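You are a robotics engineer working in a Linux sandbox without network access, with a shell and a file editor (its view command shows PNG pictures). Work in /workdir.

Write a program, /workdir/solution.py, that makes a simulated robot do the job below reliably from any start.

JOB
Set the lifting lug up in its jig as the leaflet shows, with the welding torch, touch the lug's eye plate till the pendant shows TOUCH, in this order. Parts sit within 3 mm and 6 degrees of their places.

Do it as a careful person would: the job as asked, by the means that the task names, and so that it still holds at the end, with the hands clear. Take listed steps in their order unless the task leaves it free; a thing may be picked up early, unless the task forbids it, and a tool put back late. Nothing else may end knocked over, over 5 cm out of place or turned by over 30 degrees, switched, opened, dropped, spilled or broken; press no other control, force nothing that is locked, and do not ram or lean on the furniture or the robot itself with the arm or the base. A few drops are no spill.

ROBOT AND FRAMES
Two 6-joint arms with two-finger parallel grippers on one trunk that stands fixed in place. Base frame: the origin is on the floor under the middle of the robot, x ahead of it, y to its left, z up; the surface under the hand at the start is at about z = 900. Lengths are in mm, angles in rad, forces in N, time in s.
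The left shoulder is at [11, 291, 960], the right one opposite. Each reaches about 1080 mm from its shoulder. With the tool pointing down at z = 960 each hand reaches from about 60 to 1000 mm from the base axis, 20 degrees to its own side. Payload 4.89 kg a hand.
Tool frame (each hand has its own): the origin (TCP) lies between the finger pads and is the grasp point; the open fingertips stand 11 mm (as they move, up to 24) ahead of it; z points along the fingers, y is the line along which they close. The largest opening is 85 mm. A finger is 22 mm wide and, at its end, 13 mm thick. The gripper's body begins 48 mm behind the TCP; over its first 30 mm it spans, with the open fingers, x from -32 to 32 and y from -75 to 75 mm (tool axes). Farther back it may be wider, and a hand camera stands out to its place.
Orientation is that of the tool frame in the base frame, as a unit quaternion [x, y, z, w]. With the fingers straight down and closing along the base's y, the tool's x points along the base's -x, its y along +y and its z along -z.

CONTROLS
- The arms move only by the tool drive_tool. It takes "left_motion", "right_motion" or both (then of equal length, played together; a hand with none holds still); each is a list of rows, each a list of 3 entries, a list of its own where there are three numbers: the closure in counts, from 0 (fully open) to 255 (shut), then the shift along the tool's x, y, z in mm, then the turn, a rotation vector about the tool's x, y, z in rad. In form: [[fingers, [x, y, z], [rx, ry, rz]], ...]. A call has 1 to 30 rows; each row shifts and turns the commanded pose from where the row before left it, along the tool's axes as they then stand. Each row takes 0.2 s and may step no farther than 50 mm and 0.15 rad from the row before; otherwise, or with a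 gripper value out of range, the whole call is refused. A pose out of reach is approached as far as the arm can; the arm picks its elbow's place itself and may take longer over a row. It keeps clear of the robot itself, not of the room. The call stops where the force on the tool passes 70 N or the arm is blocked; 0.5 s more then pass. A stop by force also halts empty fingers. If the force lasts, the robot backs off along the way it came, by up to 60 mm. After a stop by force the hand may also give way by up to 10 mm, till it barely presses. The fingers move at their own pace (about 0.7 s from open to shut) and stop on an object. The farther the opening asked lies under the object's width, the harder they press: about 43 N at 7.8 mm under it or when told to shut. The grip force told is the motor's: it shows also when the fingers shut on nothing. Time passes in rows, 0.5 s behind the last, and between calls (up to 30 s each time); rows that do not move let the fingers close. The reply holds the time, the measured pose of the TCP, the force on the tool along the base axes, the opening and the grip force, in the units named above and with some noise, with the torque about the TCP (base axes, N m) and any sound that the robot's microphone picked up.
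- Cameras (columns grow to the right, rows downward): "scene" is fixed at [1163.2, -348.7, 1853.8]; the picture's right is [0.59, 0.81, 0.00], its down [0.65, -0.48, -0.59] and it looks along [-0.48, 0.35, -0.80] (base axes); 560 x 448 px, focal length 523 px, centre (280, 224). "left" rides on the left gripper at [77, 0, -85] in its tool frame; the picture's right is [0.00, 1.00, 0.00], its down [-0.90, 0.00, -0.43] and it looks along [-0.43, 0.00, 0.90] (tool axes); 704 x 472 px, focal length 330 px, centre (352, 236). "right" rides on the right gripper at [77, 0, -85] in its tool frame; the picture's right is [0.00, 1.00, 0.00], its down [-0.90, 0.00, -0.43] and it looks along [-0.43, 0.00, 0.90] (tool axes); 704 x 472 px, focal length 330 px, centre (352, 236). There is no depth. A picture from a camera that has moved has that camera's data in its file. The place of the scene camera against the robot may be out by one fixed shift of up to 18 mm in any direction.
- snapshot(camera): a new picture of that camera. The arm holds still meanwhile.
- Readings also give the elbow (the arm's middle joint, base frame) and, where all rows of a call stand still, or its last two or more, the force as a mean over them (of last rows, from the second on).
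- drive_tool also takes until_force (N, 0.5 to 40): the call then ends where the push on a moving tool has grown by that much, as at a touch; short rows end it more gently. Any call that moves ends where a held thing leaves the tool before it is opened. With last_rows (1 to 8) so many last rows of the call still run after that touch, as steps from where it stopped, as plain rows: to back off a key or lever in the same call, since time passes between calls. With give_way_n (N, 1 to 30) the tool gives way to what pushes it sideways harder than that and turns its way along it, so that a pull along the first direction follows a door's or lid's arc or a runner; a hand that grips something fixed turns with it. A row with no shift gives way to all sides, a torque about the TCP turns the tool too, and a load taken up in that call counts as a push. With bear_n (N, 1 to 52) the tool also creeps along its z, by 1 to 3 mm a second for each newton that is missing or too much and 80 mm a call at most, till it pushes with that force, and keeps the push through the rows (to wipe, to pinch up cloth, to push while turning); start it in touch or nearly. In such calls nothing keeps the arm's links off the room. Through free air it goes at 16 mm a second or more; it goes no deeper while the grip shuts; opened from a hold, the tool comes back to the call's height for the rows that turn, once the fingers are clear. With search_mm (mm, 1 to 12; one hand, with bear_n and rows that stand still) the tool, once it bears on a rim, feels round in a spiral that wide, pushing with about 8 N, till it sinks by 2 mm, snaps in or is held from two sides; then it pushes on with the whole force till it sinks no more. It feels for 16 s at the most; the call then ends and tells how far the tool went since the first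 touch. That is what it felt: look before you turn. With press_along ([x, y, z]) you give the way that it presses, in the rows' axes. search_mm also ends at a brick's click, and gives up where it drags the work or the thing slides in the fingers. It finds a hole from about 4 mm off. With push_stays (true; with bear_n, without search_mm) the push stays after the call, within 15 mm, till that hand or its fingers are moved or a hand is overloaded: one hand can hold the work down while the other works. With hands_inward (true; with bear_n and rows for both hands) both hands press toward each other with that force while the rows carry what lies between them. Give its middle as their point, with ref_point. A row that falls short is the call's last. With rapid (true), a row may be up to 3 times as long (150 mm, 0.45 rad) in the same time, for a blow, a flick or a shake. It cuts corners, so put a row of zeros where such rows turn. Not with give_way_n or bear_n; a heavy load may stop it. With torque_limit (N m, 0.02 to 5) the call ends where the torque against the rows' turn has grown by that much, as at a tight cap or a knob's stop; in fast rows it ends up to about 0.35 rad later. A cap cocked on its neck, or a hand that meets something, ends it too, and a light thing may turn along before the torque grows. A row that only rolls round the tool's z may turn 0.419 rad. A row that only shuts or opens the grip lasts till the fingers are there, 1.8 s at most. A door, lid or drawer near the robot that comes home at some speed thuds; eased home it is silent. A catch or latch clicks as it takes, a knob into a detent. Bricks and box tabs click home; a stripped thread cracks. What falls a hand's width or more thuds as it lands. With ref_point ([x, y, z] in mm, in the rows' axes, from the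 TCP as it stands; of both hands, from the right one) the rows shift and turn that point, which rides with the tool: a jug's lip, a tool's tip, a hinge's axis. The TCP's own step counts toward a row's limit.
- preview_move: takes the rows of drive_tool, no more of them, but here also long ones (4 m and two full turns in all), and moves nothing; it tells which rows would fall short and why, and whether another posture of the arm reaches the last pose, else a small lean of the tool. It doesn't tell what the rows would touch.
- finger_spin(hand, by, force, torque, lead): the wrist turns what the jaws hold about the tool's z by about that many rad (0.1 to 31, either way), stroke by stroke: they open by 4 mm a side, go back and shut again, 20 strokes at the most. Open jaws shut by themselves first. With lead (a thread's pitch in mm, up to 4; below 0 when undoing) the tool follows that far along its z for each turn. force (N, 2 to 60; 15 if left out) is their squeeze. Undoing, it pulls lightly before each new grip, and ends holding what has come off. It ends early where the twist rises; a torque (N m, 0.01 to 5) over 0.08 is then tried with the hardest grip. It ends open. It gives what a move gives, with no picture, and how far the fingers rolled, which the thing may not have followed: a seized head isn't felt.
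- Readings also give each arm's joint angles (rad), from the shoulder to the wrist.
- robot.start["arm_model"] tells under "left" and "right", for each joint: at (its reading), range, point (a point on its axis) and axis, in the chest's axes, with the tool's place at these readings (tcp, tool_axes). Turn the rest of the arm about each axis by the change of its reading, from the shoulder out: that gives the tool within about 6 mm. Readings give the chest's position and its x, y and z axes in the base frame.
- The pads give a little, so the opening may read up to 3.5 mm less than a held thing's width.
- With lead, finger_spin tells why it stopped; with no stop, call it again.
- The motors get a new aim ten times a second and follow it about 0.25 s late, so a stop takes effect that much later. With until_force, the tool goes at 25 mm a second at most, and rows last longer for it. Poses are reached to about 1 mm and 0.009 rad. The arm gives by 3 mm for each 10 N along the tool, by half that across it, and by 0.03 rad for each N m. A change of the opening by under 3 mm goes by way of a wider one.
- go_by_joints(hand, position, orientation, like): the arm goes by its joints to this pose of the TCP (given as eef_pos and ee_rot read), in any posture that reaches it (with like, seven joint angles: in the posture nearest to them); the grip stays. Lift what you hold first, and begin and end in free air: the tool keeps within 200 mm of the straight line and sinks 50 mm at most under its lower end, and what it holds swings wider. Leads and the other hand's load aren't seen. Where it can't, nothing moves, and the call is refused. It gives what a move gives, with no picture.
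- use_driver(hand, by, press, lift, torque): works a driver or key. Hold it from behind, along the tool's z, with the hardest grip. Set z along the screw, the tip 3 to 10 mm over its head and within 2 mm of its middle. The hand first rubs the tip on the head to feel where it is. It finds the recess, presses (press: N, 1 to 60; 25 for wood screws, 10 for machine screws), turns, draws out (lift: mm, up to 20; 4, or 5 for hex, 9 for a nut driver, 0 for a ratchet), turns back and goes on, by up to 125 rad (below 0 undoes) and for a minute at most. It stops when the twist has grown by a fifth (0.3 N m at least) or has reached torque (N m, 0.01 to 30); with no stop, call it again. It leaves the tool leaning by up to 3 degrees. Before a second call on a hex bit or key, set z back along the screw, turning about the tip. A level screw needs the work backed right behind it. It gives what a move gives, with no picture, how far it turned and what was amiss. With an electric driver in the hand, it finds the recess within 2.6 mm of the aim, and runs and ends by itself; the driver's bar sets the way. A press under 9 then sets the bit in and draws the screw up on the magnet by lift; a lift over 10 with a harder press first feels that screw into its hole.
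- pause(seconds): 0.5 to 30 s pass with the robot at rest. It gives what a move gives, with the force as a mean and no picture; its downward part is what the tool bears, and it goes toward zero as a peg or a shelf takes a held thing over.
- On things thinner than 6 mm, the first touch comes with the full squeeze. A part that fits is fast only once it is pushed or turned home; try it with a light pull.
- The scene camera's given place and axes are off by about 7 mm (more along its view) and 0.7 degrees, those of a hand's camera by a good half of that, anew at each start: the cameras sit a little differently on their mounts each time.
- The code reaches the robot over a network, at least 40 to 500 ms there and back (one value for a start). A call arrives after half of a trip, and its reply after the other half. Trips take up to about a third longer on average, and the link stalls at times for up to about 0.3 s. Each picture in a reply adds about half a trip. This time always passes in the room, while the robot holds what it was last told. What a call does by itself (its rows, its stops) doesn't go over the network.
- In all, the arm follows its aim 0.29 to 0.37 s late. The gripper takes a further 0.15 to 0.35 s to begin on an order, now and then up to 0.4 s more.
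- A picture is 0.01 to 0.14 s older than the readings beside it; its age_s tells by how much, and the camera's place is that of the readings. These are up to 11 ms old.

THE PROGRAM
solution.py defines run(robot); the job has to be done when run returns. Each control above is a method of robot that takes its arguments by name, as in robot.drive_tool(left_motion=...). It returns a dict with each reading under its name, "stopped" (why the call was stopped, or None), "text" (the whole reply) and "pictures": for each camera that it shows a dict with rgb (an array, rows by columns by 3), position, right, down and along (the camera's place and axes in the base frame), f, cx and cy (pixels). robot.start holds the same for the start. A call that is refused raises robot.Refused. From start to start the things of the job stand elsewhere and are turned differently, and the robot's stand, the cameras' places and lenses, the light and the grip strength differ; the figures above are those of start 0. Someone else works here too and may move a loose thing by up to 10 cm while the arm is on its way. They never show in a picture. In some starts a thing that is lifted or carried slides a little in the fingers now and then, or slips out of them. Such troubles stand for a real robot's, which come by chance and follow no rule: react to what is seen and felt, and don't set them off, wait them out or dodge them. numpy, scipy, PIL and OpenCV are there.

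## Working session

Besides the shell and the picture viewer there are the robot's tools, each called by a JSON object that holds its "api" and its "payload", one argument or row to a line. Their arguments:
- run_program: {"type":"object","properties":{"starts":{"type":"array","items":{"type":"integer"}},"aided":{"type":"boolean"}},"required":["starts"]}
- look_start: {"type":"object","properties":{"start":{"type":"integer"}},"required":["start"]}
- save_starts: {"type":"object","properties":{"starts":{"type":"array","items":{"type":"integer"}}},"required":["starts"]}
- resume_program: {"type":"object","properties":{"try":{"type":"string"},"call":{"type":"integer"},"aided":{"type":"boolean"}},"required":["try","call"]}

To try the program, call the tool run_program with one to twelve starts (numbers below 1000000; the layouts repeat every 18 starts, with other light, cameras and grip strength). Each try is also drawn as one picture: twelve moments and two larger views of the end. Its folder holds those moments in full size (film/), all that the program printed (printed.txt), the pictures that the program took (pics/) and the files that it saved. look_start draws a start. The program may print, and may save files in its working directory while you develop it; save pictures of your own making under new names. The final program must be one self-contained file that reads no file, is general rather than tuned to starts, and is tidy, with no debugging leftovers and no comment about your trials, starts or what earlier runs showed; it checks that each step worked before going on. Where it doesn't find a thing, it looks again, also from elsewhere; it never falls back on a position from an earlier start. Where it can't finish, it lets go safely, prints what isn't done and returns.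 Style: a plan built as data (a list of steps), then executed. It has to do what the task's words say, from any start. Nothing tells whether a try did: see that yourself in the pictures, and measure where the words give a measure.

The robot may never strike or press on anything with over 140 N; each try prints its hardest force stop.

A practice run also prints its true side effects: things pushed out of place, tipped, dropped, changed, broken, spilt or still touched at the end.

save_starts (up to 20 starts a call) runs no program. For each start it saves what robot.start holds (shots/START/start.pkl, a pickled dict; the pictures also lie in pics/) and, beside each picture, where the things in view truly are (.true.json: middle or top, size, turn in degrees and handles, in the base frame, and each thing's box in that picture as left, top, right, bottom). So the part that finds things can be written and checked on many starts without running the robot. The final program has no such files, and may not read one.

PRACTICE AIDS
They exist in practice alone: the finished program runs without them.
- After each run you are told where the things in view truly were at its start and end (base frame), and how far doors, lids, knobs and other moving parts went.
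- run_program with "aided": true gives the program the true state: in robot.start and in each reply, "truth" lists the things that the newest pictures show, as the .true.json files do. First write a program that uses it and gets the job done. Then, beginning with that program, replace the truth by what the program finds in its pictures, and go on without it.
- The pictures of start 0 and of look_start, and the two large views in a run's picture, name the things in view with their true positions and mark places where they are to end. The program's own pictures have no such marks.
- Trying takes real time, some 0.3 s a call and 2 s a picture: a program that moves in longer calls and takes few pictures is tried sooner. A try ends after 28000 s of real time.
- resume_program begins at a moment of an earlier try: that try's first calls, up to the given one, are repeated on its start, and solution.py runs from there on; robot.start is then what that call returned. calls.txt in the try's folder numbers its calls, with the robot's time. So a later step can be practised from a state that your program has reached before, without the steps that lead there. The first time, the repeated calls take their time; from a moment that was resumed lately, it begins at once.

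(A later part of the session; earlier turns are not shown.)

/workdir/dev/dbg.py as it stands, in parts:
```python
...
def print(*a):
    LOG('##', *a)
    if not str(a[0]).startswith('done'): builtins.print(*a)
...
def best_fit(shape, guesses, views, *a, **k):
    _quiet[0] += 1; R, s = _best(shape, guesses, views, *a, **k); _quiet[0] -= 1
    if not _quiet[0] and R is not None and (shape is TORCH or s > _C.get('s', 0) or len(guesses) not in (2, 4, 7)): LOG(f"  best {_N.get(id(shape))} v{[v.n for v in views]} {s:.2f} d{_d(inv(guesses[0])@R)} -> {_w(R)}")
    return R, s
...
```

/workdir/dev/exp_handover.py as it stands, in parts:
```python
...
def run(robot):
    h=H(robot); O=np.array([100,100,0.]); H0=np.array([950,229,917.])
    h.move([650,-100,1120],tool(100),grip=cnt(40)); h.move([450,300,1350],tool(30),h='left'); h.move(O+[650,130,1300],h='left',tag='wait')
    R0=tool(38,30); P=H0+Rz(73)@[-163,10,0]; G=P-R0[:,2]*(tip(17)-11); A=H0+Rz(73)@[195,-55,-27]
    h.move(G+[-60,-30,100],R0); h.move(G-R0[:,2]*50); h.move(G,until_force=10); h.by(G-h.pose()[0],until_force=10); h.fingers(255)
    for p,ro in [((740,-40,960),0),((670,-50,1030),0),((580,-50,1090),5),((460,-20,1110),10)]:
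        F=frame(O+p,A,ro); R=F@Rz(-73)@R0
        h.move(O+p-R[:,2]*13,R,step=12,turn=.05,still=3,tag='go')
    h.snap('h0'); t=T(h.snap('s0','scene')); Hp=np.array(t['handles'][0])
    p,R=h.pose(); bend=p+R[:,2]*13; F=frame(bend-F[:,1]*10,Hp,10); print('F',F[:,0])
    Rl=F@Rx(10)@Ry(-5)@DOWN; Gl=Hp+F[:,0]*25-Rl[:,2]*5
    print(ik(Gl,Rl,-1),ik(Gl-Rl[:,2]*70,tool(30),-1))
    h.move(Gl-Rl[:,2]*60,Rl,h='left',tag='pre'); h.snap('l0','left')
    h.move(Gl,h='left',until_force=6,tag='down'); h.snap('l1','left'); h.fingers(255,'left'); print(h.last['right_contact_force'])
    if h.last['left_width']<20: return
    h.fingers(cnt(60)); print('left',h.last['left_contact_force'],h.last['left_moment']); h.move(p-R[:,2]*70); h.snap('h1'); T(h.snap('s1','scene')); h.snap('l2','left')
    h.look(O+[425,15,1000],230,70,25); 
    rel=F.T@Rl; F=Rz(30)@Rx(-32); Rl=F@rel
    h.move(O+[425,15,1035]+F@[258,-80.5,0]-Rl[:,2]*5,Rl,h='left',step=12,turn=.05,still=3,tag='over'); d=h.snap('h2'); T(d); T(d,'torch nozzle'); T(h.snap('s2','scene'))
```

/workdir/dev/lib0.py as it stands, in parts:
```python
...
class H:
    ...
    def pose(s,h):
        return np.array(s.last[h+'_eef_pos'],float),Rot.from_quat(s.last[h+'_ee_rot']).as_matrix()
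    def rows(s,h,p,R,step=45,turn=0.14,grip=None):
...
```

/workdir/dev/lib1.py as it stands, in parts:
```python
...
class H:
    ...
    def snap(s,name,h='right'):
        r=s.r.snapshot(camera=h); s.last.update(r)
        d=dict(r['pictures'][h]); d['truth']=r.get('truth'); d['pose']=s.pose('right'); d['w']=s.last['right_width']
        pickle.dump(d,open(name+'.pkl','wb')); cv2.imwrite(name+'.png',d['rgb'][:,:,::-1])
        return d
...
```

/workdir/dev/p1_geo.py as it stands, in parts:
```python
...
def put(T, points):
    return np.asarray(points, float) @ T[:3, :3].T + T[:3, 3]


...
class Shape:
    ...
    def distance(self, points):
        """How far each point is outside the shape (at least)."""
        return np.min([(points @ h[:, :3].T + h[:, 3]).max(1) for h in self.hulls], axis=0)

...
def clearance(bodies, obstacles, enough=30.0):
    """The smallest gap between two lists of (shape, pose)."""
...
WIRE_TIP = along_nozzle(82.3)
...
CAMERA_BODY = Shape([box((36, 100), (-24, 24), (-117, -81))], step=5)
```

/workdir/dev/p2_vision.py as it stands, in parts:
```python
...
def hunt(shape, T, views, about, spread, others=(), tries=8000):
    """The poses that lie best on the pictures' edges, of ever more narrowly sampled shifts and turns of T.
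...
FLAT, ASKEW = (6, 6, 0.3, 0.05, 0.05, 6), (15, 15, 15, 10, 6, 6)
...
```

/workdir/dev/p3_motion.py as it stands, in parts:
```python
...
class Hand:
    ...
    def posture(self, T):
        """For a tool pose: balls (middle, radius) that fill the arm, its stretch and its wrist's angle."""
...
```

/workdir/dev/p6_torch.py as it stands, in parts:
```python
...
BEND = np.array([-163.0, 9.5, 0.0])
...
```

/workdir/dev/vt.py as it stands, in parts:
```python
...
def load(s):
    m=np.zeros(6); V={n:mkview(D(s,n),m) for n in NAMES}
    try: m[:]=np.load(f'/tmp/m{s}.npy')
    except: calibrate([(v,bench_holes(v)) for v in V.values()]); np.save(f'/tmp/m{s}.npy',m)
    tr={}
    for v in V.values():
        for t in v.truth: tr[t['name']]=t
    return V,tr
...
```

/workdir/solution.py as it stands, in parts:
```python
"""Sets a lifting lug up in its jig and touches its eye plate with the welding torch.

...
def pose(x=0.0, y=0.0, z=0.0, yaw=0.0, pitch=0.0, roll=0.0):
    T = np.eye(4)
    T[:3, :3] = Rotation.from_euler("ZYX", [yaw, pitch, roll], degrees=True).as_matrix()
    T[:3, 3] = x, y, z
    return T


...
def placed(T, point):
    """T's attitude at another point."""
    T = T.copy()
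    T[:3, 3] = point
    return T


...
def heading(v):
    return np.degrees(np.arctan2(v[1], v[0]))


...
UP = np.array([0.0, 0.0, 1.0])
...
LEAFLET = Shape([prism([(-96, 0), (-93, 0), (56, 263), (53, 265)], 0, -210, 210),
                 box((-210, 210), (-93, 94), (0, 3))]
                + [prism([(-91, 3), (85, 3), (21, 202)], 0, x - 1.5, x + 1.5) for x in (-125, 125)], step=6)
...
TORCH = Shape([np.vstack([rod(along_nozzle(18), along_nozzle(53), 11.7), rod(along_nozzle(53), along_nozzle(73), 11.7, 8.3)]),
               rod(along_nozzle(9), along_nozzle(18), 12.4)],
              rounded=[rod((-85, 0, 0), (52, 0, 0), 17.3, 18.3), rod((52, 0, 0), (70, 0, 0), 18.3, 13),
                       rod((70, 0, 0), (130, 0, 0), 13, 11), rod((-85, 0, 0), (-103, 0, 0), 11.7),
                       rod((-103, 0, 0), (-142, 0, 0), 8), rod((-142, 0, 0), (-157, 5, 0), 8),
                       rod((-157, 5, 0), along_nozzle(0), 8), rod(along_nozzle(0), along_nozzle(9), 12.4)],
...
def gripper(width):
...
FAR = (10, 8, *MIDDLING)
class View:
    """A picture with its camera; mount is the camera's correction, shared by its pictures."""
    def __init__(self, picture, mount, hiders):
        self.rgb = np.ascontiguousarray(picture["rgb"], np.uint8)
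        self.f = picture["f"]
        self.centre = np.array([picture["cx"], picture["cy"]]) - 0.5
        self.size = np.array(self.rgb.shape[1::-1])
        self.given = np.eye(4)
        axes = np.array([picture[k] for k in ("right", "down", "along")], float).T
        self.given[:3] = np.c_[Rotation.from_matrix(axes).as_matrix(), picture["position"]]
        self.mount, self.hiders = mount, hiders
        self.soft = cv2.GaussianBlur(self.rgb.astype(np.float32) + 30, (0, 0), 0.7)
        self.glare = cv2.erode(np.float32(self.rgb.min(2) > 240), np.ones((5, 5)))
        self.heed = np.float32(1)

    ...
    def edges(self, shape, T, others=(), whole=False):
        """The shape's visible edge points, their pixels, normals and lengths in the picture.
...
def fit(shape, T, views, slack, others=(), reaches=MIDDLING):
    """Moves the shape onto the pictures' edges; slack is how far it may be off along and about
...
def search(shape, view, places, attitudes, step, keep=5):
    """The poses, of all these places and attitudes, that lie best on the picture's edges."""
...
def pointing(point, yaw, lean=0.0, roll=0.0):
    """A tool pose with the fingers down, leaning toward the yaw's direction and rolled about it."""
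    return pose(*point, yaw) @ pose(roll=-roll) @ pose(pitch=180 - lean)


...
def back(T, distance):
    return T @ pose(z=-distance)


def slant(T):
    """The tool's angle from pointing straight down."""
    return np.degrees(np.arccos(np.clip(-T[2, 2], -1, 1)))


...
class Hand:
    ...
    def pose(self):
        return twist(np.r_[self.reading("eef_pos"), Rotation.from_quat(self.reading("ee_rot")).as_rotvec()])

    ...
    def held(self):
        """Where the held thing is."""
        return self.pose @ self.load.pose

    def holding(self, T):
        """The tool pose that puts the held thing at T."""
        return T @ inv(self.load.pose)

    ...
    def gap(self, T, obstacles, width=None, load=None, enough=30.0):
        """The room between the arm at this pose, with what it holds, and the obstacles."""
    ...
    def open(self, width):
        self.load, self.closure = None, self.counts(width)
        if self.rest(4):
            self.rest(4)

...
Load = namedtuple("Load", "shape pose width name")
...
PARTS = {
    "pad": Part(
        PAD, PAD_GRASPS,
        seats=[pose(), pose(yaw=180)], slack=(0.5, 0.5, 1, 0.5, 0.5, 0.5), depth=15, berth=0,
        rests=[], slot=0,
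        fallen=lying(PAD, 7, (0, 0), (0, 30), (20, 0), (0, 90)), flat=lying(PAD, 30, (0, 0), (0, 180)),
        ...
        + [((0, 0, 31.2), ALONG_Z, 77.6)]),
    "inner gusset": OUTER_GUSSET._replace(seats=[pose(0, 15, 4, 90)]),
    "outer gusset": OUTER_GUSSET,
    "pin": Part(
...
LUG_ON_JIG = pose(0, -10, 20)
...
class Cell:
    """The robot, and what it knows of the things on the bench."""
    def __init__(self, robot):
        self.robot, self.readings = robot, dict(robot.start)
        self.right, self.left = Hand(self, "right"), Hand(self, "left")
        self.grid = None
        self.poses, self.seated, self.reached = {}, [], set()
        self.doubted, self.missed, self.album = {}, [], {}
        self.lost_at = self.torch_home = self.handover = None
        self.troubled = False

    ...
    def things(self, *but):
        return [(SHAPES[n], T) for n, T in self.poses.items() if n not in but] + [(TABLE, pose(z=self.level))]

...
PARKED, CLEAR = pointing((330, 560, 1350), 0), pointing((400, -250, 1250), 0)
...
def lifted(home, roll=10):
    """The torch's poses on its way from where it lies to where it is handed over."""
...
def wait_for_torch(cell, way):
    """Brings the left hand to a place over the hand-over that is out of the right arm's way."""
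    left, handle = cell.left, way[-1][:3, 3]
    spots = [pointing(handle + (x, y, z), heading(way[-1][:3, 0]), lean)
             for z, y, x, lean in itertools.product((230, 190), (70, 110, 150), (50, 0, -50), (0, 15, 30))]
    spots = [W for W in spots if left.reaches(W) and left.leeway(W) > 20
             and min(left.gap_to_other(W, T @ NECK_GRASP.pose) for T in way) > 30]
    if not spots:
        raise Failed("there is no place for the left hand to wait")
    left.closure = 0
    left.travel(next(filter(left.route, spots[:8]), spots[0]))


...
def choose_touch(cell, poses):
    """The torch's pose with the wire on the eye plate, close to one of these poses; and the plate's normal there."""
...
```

View /workdir/dev/ver043b.png

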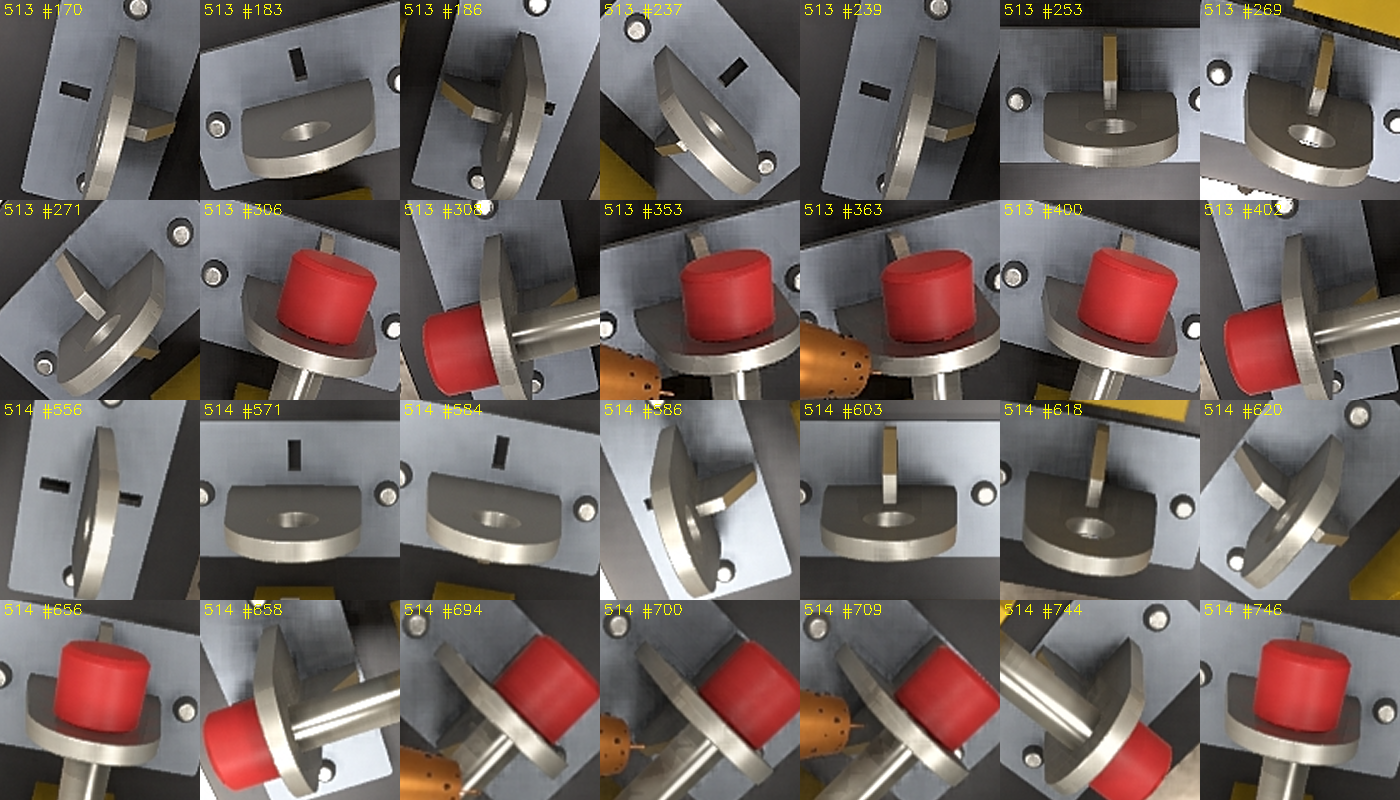

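View /workdir/runs/043_start516/film.png

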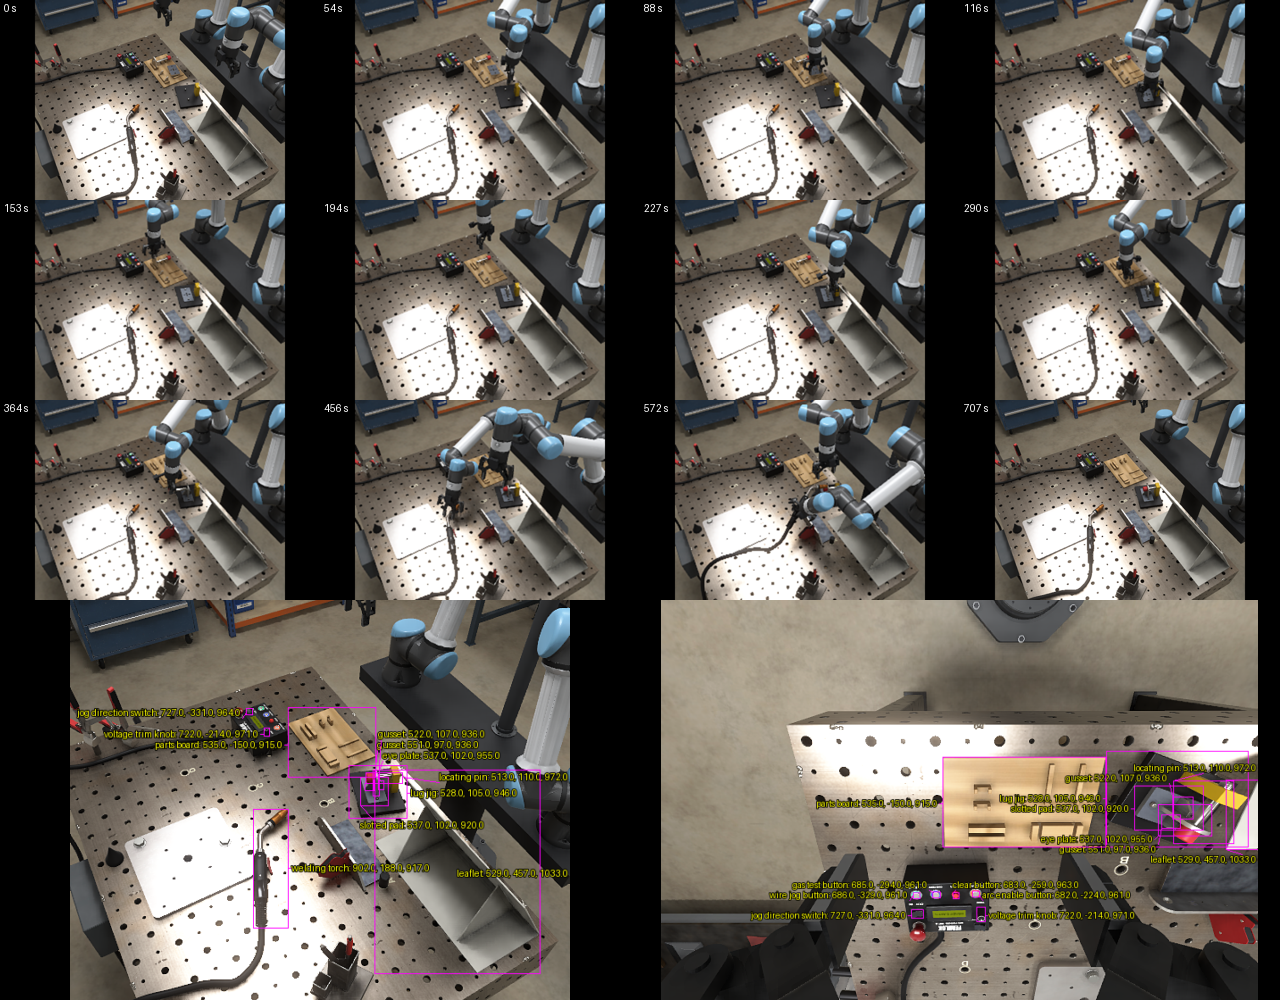

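```bash
cd /workdir; python3 - <<'E'
import glob,cv2,numpy as np
fs=sorted(glob.glob('runs/043_start516/film/*.png'))
ims=[cv2.imread(f,0).astype(np.float32) for f in fs]
# the leaflet's near corner region
for f,im in zip(fs,ims):
    out=[]
    for (x0,y0,x1,y1) in ((440,310,520,375),(400,240,470,300)):
        a=ims[0][y0:y1,x0:x1]; b=im[y0:y1,x0:x1]
        w=np.eye(2,3,dtype=np.float32)
        try: cc,w=cv2.findTransformECC(a,b,w,cv2.MOTION_TRANSLATION)
        except Exception: cc=0
        out.append((round(cc,3),w[:,2].round(2).tolist(),round(float(abs(a-b).mean()),1)))
    print(f.split('/')[-1],out)
E
cat > /tmp/l.py <<'E'
import glob,json,numpy as np
exec(open('/workdir/solution.py').read())
from PIL import Image
L=pose(534,455,900)
E
grep -n "" runs/043_start516/calls.txt | sed -n '1,3p'; ls runs/043_start516/pics | grep png | tr '\n' ' '
```

```text
00_0s.png [(1.0, [-0.0, -0.0], 0.0), (1.0, [0.0, 0.0], 0.0)]
01_54s.png [(0.992, [-0.009999999776482582, 0.009999999776482582], 4.9), (0.99, [-0.23000000417232513, 0.07000000029802322], 5.0)]
02_88s.png [(0.992, [-0.03999999910593033, -0.009999999776482582], 4.9), (0.994, [-0.09000000357627869, 0.14000000059604645], 4.6)]
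03_116s.png [(0.992, [-0.009999999776482582, 0.0], 5.0), (0.989, [-0.2800000011920929, 0.0], 5.0)]
04_153s.png [(0.992, [-0.0, -0.0], 4.8), (0.992, [-0.10999999940395355, 0.17000000178813934], 4.8)]
05_194s.png [(0.992, [-0.05000000074505806, -0.009999999776482582], 4.8), (0.994, [-0.09000000357627869, 0.15000000596046448], 4.6)]
06_227s.png [(0.992, [-0.05999999865889549, -0.0], 4.9), (0.993, [-0.10999999940395355, 0.15000000596046448], 4.7)]
07_290s.png [(0.99, [-0.05000000074505806, -0.05000000074505806], 5.2), (0.992, [-0.05999999865889549, 0.20999999344348907], 4.8)]
08_364s.png [(0.992, [-0.0, 0.009999999776482582], 5.0), (0.983, [-0.38999998569488525, -0.15000000596046448], 5.2)]
09_456s.png [(0.963, [0.05000000074505806, -0.23000000417232513], 11.4), (0.984, [0.18000000715255737, 0.3199999928474426], 8.0)]
10_572s.png [(0.836, [2.259999990463257, -0.5400000214576721], 20.6), (0.817, [7.309999942779541, 7.110000133514404], 19.9)]
11_707s.png [(0.979, [2.2200000286102295, -0.3799999952316284], 7.4), (0.996, [1.9199999570846558, -0.07999999821186066], 6.4)]
1:1 1.6 s drive_tool
2:2 3.4 s drive_tool
3:3 3.4 s snapshot
000_left.png 000_right.png 000_scene.png 003_left.png 007_right.png 010_right.png 012_right.png 015_right.png 018_right.png 020_right.png 023_right.png 025_right.png 028_right.png 042_right.png 056_right.png 059_right.png 061_right.png 064_right.png 066_right.png 077_right.png 092_right.png 094_right.png 097_right.png 099_right.png 101_right.png 112_right.png 128_right.png 131_right.png 133_right.png 135_right.png 138_right.png 152_right.png 163_right.png 165_right.png 168_right.png 170_right.png 172_right.png 183_right.png 206_right.png 208_right.png 211_right.png 213_right.png 216_right.png 218_right.png 220_left.png 222_right.png 234_left.png 235_right.png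 237_left.png 243_right.png 244_left.png 248_right.png 251_right.png 255_right.png 257_right.png 262_right.png 264_right.png 269_right.png 271_right.png 276_right.png 278_right.png 280_right.png 284_right.png 292_right.png 294_right.png 295_left.png 313_right.png 315_right.png 317_right.png 319_right.png 321_right.png 323_right.png 
```

```bash
cd /workdir; sed -n '195,250p' runs/043_start516/calls.txt | tr '\n' ';'; cat > /tmp/l.py <<'E'
import glob,json,numpy as np
exec(open('/workdir/solution.py').read())
np.set_printoptions(precision=1,suppress=True,linewidth=160)
from PIL import Image
D='/workdir/runs/043_start516/pics/'
def tool(n):
    j=json.load(open(D+n+'.json')); C=np.eye(4); C[:3,:3]=Rotation.from_matrix(np.array([j['right'],j['down'],j['along']]).T).as_matrix(); C[:3,3]=j['position']
    M=np.eye(4); M[:3,:3]=Rotation.from_matrix(np.array([[0,1,0],[-.9,0,-.43],[-.43,0,.9]]).T).as_matrix(); M[:3,3]=77,0,-85
    return C@inv(M)
class R: start={'left_width':36,'right_width':85}
c=Cell(R()); 
def setp(h,T): c.readings[h.side+'_eef_pos']=T[:3,3]; c.readings[h.side+'_ee_rot']=Rotation.from_matrix(T[:3,:3]).as_quat()
c.poses={'leaflet':pose(534,455,900,-90),'jig':pose(528,105,900,71)}
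L=[(LEAFLET,c.poses['leaflet'])]
for n in ('220_left','234_left','237_left','244_left','295_left'):
    T=tool(n); print(n,T[:3,3],round(slant(T)),'gap',round(c.left.gap(T,L,enough=200),1))
c.poses['pad']=c.poses['jig']@LUG_ON_JIG
for n in ('eye plate','inner gusset','outer gusset','pin'): c.poses[n]=c.poses['pad']@PARTS[n].seats[0]
# where the leaflet is in the pictures
for p in sorted(glob.glob(D+'*.png')):
    n=p.split('/')[-1][:-4]
    if 'scene' in n or int(n[:3])<200 and int(n[:3])>12: continue
    j=json.load(open(D+n+'.json')); j['rgb']=np.array(Image.open(p).convert('RGB'))
    v=View(j,np.zeros(6),[(gripper(60),tool(n))])
    ln=v.edges(LEAFLET,L[0][1])[3].sum()
    if ln>200:
        T,s=fit(LEAFLET,L[0][1],[v],(12,12,.3,.05,.05,4),(),FAR); print(n,round(ln),round(s,2),T[:3,3],round(heading(T[:3,0]),1))
home=pose(904,188,917,118)
print('hand-over',lifted(home)[-1][:3,3])
T0=tool('244_left'); setp(c.left,T0); setp(c.right,CLEAR)
for lean in (-5,):
    c.left.load=Load(TORCH,inv(back(pointing((20,0,0),0,lean),5)),36,'torch')
    print('held',c.left.held[:3,3],Rotation.from_matrix(c.left.held[:3,:3]).as_euler('ZYX',True))
E
python3 /tmp/l.py
```

```text
195 456.1 s drive_tool;196 458.6 s drive_tool;197 465.4 s drive_tool;198 467.8 s drive_tool;199 467.8 s snapshot;200 468.4 s snapshot;201 473.2 s drive_tool;202 473.2 s snapshot;203 482.5 s drive_tool;204 485.1 s drive_tool;205 488.2 s drive_tool;206 489.9 s drive_tool;207 490.0 s snapshot;208 490.2 s snapshot;209 500.9 s drive_tool;210 503.7 s drive_tool;211 507.5 s drive_tool;212 507.6 s snapshot;213 512.9 s drive_tool;214 513.0 s snapshot;215 519.7 s drive_tool;216 521.7 s drive_tool;217 526.1 s drive_tool;218 526.1 s snapshot;219 531.7 s drive_tool;220 531.8 s snapshot;221 538.4 s drive_tool;222 540.2 s drive_tool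;223 544.4 s drive_tool;224 544.4 s snapshot;225 549.9 s drive_tool;226 549.9 s snapshot;227 554.3 s drive_tool;228 557.4 s drive_tool;229 559.1 s drive_tool;230 562.0 s drive_tool;231 562.0 s snapshot;232 567.4 s drive_tool;233 567.5 s snapshot;234 571.6 s drive_tool;235 573.3 s drive_tool;236 577.9 s drive_tool;237 578.0 s snapshot;238 582.5 s drive_tool;239 582.5 s snapshot;240 587.7 s drive_tool;241 587.7 s snapshot;242 591.7 s drive_tool;243 593.4 s drive_tool;244 598.2 s drive_tool;245 598.2 s snapshot;246 601.0 s drive_tool;247 603.0 s drive_tool;248 604.7 s drive_tool;249 610.0 s drive_tool;250 613.0 s drive_tool;220_left [ 744.3  264.8 1287. ] 15 gap 112.8
234_left [ 744.8  265.  1286.3] 15 gap 112.6
237_left [ 722.6  191.2 1087.3] 34 gap 47.0
244_left [ 717.3  160.4 1036.8] 34 gap 26.9
295_left [ 714.8  133.5 1063. ] 39 gap 33.0
000_left 1078 0.49 [536.1 452.5 900. ] -88.3
003_left 1292 0.57 [538.2 454.6 899.9] -89.5
007_right 879 0.68 [536.  453.8 900. ] -89.5
010_right 560 0.7 [536.3 455.  900. ] -89.1
012_right 1464 0.6 [531.3 461.6 900. ] -88.7
206_right 942 0.58 [529.6 455.4 900. ] -89.4
208_right 1152 0.63 [541.1 457.1 900. ] -91.4
218_right 477 0.81 [535.6 456.6 900. ] -89.3
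220_left 730 0.7 [529.9 461.5 900. ] -89.4
234_left 725 0.71 [529.7 461.6 900. ] -89.4
235_right 279 0.6 [537.2 455.  900. ] -89.3
237_left 647 0.88 [531.2 458.9 900. ] -89.5
243_right 584 0.73 [536.6 455.8 900. ] -88.9
244_left 322 0.64 [531.3 459.5 900. ] -89.6
248_right 1757 0.61 [532.  459.9 900. ] -89.8
251_right 660 0.47 [543.4 456.5 900. ] -91.9
255_right 1630 0.62 [532.7 458.6 900. ] -89.1
257_right 432 0.8 [537.3 453.2 900. ] -89.0
262_right 1554 0.61 [532.4 458.7 900. ] -89.2
264_right 437 0.77 [536.9 452.8 900. ] -89.1
269_right 415 0.77 [537.2 453.1 900. ] -89.2
271_right 1491 0.63 [532.3 458.4 900. ] -89.1
278_right 1463 0.66 [528.1 460.9 900. ] -88.7
280_right 396 0.75 [532.9 455.6 900. ] -88.7
292_right 1296 0.55 [529.5 462.2 900. ] -89.9
294_right 621 0.67 [534.2 455.9 900. ] -89.8
315_right 619 0.62 [527.6 458.6 900. ] -88.7
317_right 1195 0.68 [525.6 459.7 900. ] -88.9
319_right 1371 0.61 [535.1 457.8 900.1] -90.3
321_right 1102 0.54 [534.9 463.  900. ] -90.3
hand-over [ 775.8  -44.7 1054.8]
held [ 701.   147.4 1039.5] [ 33.1  19.9 -23.6]
```

```bash
cd /workdir; python3 - <<'E'
import cv2,numpy as np
D='runs/043_start516/'
a=cv2.resize(cv2.imread(D+'film/10_572s.png')[120:356,268:620],(704,472),interpolation=cv2.INTER_CUBIC)
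cv2.imwrite('dev/l516.png',np.vstack([np.hstack([a,cv2.imread(D+'pics/278_right.png')]),np.hstack([cv2.imread(D+'pics/271_right.png'),cv2.imread(D+'pics/280_right.png')])]))
E
```

```text
(no output)
```

View /workdir/dev/l516.png

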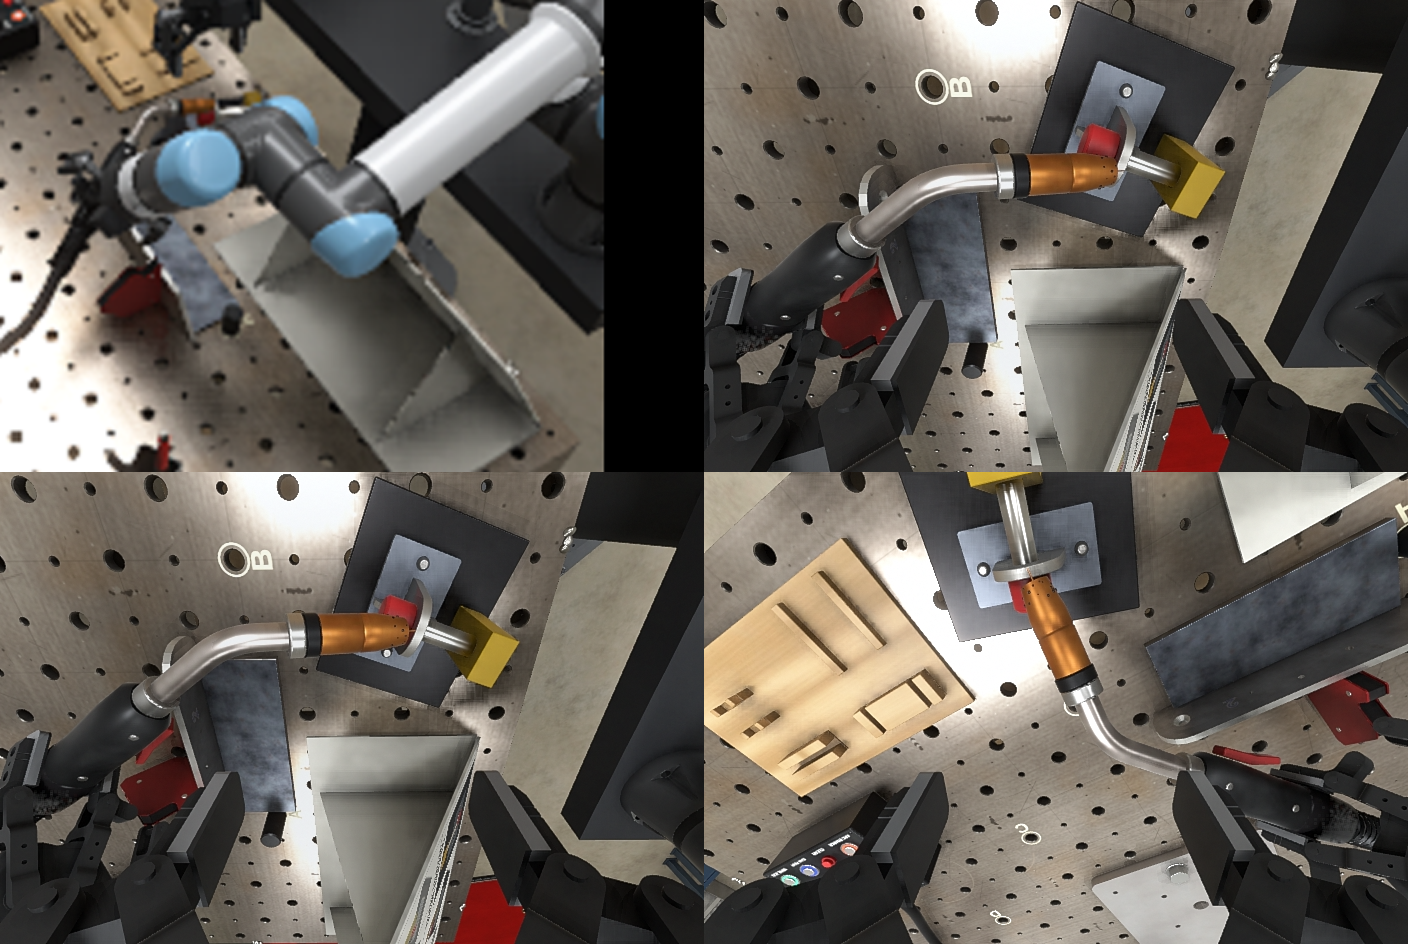

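```bash
cd /workdir; cat >> /tmp/l.py <<'E'
print('----')
def view(n):
    j=json.load(open(D+n+'.json')); j['rgb']=np.array(Image.open(D+n+'.png').convert('RGB'))
    return View(j,np.zeros(6),[(gripper(85),tool(n))])
def torch(ns,T):
    vs=[view(n) for n in ns]
    for sp in (3,1):
        g=hunt(TORCH,T,vs,pose(*put(T,BEND)),np.array((8,8,8,5,5,5))*sp,tries=16000); T,s=best_fit(TORCH,g,vs,ASKEW)
    print(ns,round(s,2),T[:3,3],Rotation.from_matrix(T[:3,:3]).as_euler('ZYX',True),'tip',put(T,WIRE_TIP)); return T
ld=inv(back(pointing((20,0,0),0,-5),5))
Tb=torch(['292_right','294_right'],tool('295_left')@ld); hold=inv(tool('295_left'))@Tb
Ta=torch(['243_right','244_left'],tool('244_left')@ld); hold0=inv(tool('244_left'))@Ta
top=np.array([540,110,992.])
Tt=torch(['269_right','271_right'],pose(*top,75,roll=-24)@pose(*-WIRE_TIP))
for h in (hold0,hold):
    P=Tt@inv(h); b=c.left.posture(P)[0]; d=LEAFLET.distance(put(inv(L[0][1]),b[:,:3]))-b[:,3]
    print(P[:3,3],round(slant(P)),'hand',round(clearance([(gripper(36),P)],L,200),1),'cam',round(clearance([(CAMERA_BODY,P)],L,200),1),'arm',d.min().round(1),d.argmin(),len(b),b[d.argmin()])
E
python3 /tmp/l.py | sed -n '/----/,$p'
```

```text
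----
['292_right', '294_right'] 0.54 [ 702.4  131.6 1077.7] [ 37.   13.3 -24.6] tip [ 470.3   48.6 1098.5]
['243_right', '244_left'] 0.62 [ 708.7  155.5 1043.2] [ 36.9  11.6 -19.9] tip [ 475.4   75.6 1063.1]
['269_right', '271_right'] 0.38 [744.9 282.8 921.4] [ 69.7  22.9 -10.7] tip [593.7 102.9 998.7]
[748.4 290.4 913. ] 39 hand 42.1 cam 88.6 arm -43.8 35 55 [ 573.9  540.4 1146.2   46. ]
[750.5 289.3 904.1] 39 hand 38.6 cam 83.2 arm -44.4 35 55 [ 568.6  538.5 1135.5   46. ]
```

```bash
cd /workdir; sed -i 's/pose(\*top,75,roll=-24)/pose(*top,36,roll=-24)/; s/top=np.array(\[540,110,992.\])/top=np.array([545,112,990.])/' /tmp/l.py; python3 /tmp/l.py | sed -n '/----/,$p'; grep -h "choose_touch" runs/04[12]_start5[01]*/log.txt | head -30
```

```text
----
['292_right', '294_right'] 0.54 [ 702.4  131.6 1077.7] [ 37.   13.3 -24.6] tip [ 470.3   48.6 1098.5]
['243_right', '244_left'] 0.62 [ 708.7  155.5 1043.2] [ 36.9  11.6 -19.9] tip [ 475.4   75.6 1063.1]
['269_right', '271_right'] 0.56 [ 768.9  186.7 1028.5] [ 36.6  -0.6 -28.6] tip [539.1 104.7 987.4]
[ 778.8  191.7 1024.6] 34 hand 80.5 cam 56.6 arm 10.0 34 55 [ 565.1  447.4 1240.3   46. ]
[ 784.3  189.8 1017.4] 35 hand 82.1 cam 65.0 arm 2.6 35 55 [ 591.3  449.6 1220.5   46. ]
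  choose_touch: [ 35.7   0.  -24. ] tip [569.4 109.2 988.2] n [ 47.4 -52.5  70.7]
  choose_touch: [ 35.6   0.6 -23. ] tip [564.7 114.5 993. ] n [ 25.7 -28.5  92.4]
  choose_touch: [ 35.7   0.  -24. ] tip [453.3 109.7 987.5] n [70.6 -4.3 70.7]
  choose_touch: [ 35.4   1.4 -22.5] tip [453.3 109.7 987.5] n [70.6 -4.3 70.7]
  choose_touch: [ 28.8   0.  -32. ] tip [433.8  -5.2 992.7] n [ -1.7 -38.2  92.4]
  choose_touch: [ 28.3   2.  -31.6] tip [433.8  -5.2 992.7] n [ -1.7 -38.2  92.4]
  choose_touch: [ 35.8   0.  -24. ] tip [490.3 120.1 993.9] n [ -0.4   0.5 100. ] (9s)
  choose_touch: [ 34.5   3.2 -23.4] tip [492.5 128.3 992.2] n [ 9.4 37.5 92.2]
  choose_touch: [ 20.8   0.  -24. ] tip [490.3 120.1 993.9] n [ -0.4   0.5 100. ]
  choose_touch: [ 21.2   1.1 -24. ] tip [490.3 120.1 993.9] n [ -0.4   0.5 100. ]
  choose_touch: [ 29.   0. -32.] tip [425.1  14.7 993.8] n [  0.3   0.  100. ]
  choose_touch: [ 28.    1.4 -31.4] tip [425.1  14.7 993.8] n [  0.3   0.  100. ]
  choose_touch: [ 35.6  -0.  -24. ] tip [574.9 114.7 994.5] n [  0.5  -0.2 100. ]
  choose_touch: [ 35.5   0.7 -23.8] tip [574.9 114.7 994.5] n [  0.5  -0.2 100. ]
  choose_touch: [ 35.9   0.  -24. ] tip [575.4  15.8 993.7] n [  0.3   0.2 100. ]
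  choose_touch: [ 35.9   0.9 -23.8] tip [575.4  15.8 993.7] n [  0.3   0.2 100. ]
  choose_touch: [ 35.8   0.  -24. ] tip [525.4 114.8 993.6] n [  0.3  -0.2 100. ]
  choose_touch: [ 35.4   0.5 -23.5] tip [525.4 114.8 993.6] n [  0.3  -0.2 100. ]
  choose_touch: [ 35.8   0.  -32. ] tip [474.9  64.1 994.5] n [  0.1   0.3 100. ]
  choose_touch: [ 35.3   1.4 -31. ] tip [474.9  64.1 994.5] n [  0.1   0.3 100. ]
  choose_touch: [ 35.7   0.  -24. ] tip [574.4  65.3 993.7] n [  0.4  -0.2 100. ]
  choose_touch: [ 35.1   1.  -23.7] tip [574.4  65.3 993.7] n [  0.4  -0.2 100. ]
  choose_touch: [ 36.   0. -24.] tip [561.7 144.8 987.2] n [ 32.9 -62.5  70.8]
  choose_touch: [ 35.    3.9 -25. ] tip [558.4 151.1 991.9] n [ 18.  -33.7  92.4]
```

```bash
cd /workdir; cat > /tmp/g.py <<'E'
import glob,pickle,re,sys,numpy as np
from multiprocessing import Pool
exec(open('/workdir/solution.py').read())
np.set_printoptions(precision=0,suppress=True,linewidth=170)
def one(d):
    log=open(d+'/log.txt').read(); m=re.search(r'## touch call (\d+)',log)
    if not m: return
    s=pickle.load(open(f"{d}/state{int(m[1]):03d}.pkl",'rb'))
    class R: start={'left_width':36,'right_width':85}
    c=Cell(R()); c.poses=s['poses']; c.grid=s['grid']; c.torch_home=s['torch_home']
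    ld=s['hands'][1][2]; c.left.load=Load(TORCH,*ld[1:])
    top = put(c.poses["eye plate"], 85 * UP)
    level = [pose(*top, heading(c.torch_home[:3, 0]) - yaw, roll=-roll) @ pose(*-WIRE_TIP) for yaw, roll in itertools.product((37, 31, 44, 52), (24, 16, 32))]
    try: T,n=choose_touch(c,level)
    except Failed: return d+' none'
    L=[(LEAFLET,c.poses['leaflet'])]; tip=put(T,WIRE_TIP)
    var=lambda p,r: pose(*tip)@placed(T,(0,0,0))@pose(pitch=p,roll=r)@pose(*-WIRE_TIP)
    g=lambda P:c.left.gap(c.left.holding(P),L,enough=80)
    return f"{d[-8:]} L{int(d.split('start')[1])%18:2d} {Rotation.from_matrix(T[:3,:3]).as_euler('ZYX',True)} gap {g(T):.0f} all {c.left.gap(c.left.holding(T),c.things(),enough=80):.0f} pitch-4,-8,+4 {np.array([g(var(p,0)) for p in (-4,-8,4)])} roll+5,-5 {np.array([g(var(0,r)) for r in (5,-5)])}"
ds=[d for d in sorted(glob.glob('/workdir/runs/03[5-8]_*')+glob.glob('/workdir/runs/04[0-2]_*')) if glob.glob(d+'/log.txt')]
with Pool(4) as p:
    for r in p.imap(one,ds):
        if r: print(r,flush=True)
E
time python3 /tmp/g.py | sort -k2,3
```

```text
start306 L 0 [ 36.   0. -24.] gap 41 all 32 pitch-4,-8,+4 [40. 44. 32.] roll+5,-5 [42. 29.]
start414 L 0 [ 36.  -0. -32.] gap 27 all 27 pitch-4,-8,+4 [25. 22. 23.] roll+5,-5 [33. 12.]
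start504 L 0 [ 29.   0. -32.] gap 19 all 19 pitch-4,-8,+4 [16. 13. 21.] roll+5,-5 [31.  4.]
start415 L 1 [ 36.  -0. -24.] gap 17 all 17 pitch-4,-8,+4 [27. 33. 14.] roll+5,-5 [26. 15.]
start505 L 1 [ 36.  -0. -24.] gap 20 all 20 pitch-4,-8,+4 [32. 31. 19.] roll+5,-5 [27. 20.]
start308 L 2 [ 36.   0. -24.] gap 13 all 13 pitch-4,-8,+4 [26. 27. 11.] roll+5,-5 [19. 12.]
start416 L 2 [ 31.   0. -24.] gap 7 all 7 pitch-4,-8,+4 [13. 10.  7.] roll+5,-5 [17.  1.]
start506 L 2 [ 36.   0. -24.] gap 23 all 23 pitch-4,-8,+4 [24. 37.  8.] roll+5,-5 [19. 11.]
start417 L 3 [ 29.   0. -24.] gap 19 all 19 pitch-4,-8,+4 [22. 20. 15.] roll+5,-5 [22. 12.]
start507 L 3 [ 36.   0. -24.] gap 25 all 25 pitch-4,-8,+4 [25. 30. 16.] roll+5,-5 [27. 12.]
start400 L 4 [ 29.   0. -32.] gap 23 all 23 pitch-4,-8,+4 [24. 22. 17.] roll+5,-5 [26. 11.]
start508 L 4 [ 36.   0. -32.] gap 26 all 26 pitch-4,-8,+4 [31. 30. 19.] roll+5,-5 [28. 17.]
start311 L 5 [ 36.   0. -24.] gap 19 all 19 pitch-4,-8,+4 [22. 24. 10.] roll+5,-5 [21.  9.]
start401 L 5 [ 36.   0. -24.] gap 18 all 15 pitch-4,-8,+4 [29. 31. 12.] roll+5,-5 [21. 18.]
start509 L 5 [ 36.   0. -24.] gap 18 all 18 pitch-4,-8,+4 [21. 23.  8.] roll+5,-5 [20.  8.]
start402 L 6 [ 36.   0. -16.] gap 20 all 20 pitch-4,-8,+4 [18. 27.  9.] roll+5,-5 [16. 10.]
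start510 L 6 [ 36.   0. -24.] gap 80 all 27 pitch-4,-8,+4 [80 80 80] roll+5,-5 [80 80]
start403 L 7 [ 29.   0. -24.] gap 34 all 24 pitch-4,-8,+4 [36. 46. 25.] roll+5,-5 [32. 28.]
start421 L 7 [ 29.   0. -24.] gap 33 all 28 pitch-4,-8,+4 [39. 42. 23.] roll+5,-5 [31. 28.]
start404 L 8 [ 36.   0. -24.] gap 13 all 13 pitch-4,-8,+4 [11. 11. 11.] roll+5,-5 [23. -0.]
start405 L 9 [ 36.   0. -24.] gap 22 all 19 pitch-4,-8,+4 [26. 31. 12.] roll+5,-5 [22. 16.]
start406 L10 [ 29.   0. -24.] gap 25 all 25 pitch-4,-8,+4 [24. 22. 23.] roll+5,-5 [28. 11.]
start424 L10 [ 36.   0. -24.] gap 30 all 22 pitch-4,-8,+4 [34. 39. 26.] roll+5,-5 [36. 22.]
start407 L11 [ 29.   0. -24.] gap 20 all 20 pitch-4,-8,+4 [24. 21. 21.] roll+5,-5 [25. 15.]
start300 L12 [ 36.   0. -24.] gap 25 all 25 pitch-4,-8,+4 [31. 41. 19.] roll+5,-5 [30. 20.]
start408 L12 [ 36.   0. -24.] gap 22 all 22 pitch-4,-8,+4 [32. 30. 18.] roll+5,-5 [26. 19.]
start301 L13 [ 29.   0. -24.] gap 24 all 24 pitch-4,-8,+4 [21. 27. 25.] roll+5,-5 [26. 18.]
start409 L13 [ 21.   0. -16.] gap 12 all 12 pitch-4,-8,+4 [10. 12.  8.] roll+5,-5 [14.  3.]
start410 L14 [ 36.   0. -24.] gap 11 all 11 pitch-4,-8,+4 [17. 14.  9.] roll+5,-5 [21.  5.]
start500 L14 [ 36.   0. -24.] gap 17 all 17 pitch-4,-8,+4 [20. 29.  7.] roll+5,-5 [19.  7.]
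start303 L15 [ 36.   0. -24.] gap 41 all 30 pitch-4,-8,+4 [42. 49. 36.] roll+5,-5 [43. 32.]
start411 L15 [ 36.   0. -24.] gap 30 all 30 pitch-4,-8,+4 [36. 40. 30.] roll+5,-5 [38. 24.]
start501 L15 [ 36.   0. -24.] gap 29 all 29 pitch-4,-8,+4 [28. 32. 23.] roll+5,-5 [32. 16.]
start304 L16 [ 36.   0. -32.] gap 24 all 24 pitch-4,-8,+4 [28. 26. 25.] roll+5,-5 [36. 14.]
start412 L16 [ 29.   0. -32.] gap 25 all 25 pitch-4,-8,+4 [22. 19. 20.] roll+5,-5 [31. 10.]
start502 L16 [ 29.   0. -32.] gap 25 all 25 pitch-4,-8,+4 [23. 19. 21.] roll+5,-5 [30. 11.]
start305 L17 [ 36.   0. -24.] gap 22 all 22 pitch-4,-8,+4 [20. 23. 13.] roll+5,-5 [25.  9.]
start413 L17 [ 29.   0. -32.] gap 27 all 27 pitch-4,-8,+4 [29. 20. 19.] roll+5,-5 [28. 15.]
start503 L17 [ 36.   0. -24.] gap 17 all 17 pitch-4,-8,+4 [15. 19. 10.] roll+5,-5 [22.  4.]
real	1m6.411s
user	2m8.915s
sys	0m0.276s
```

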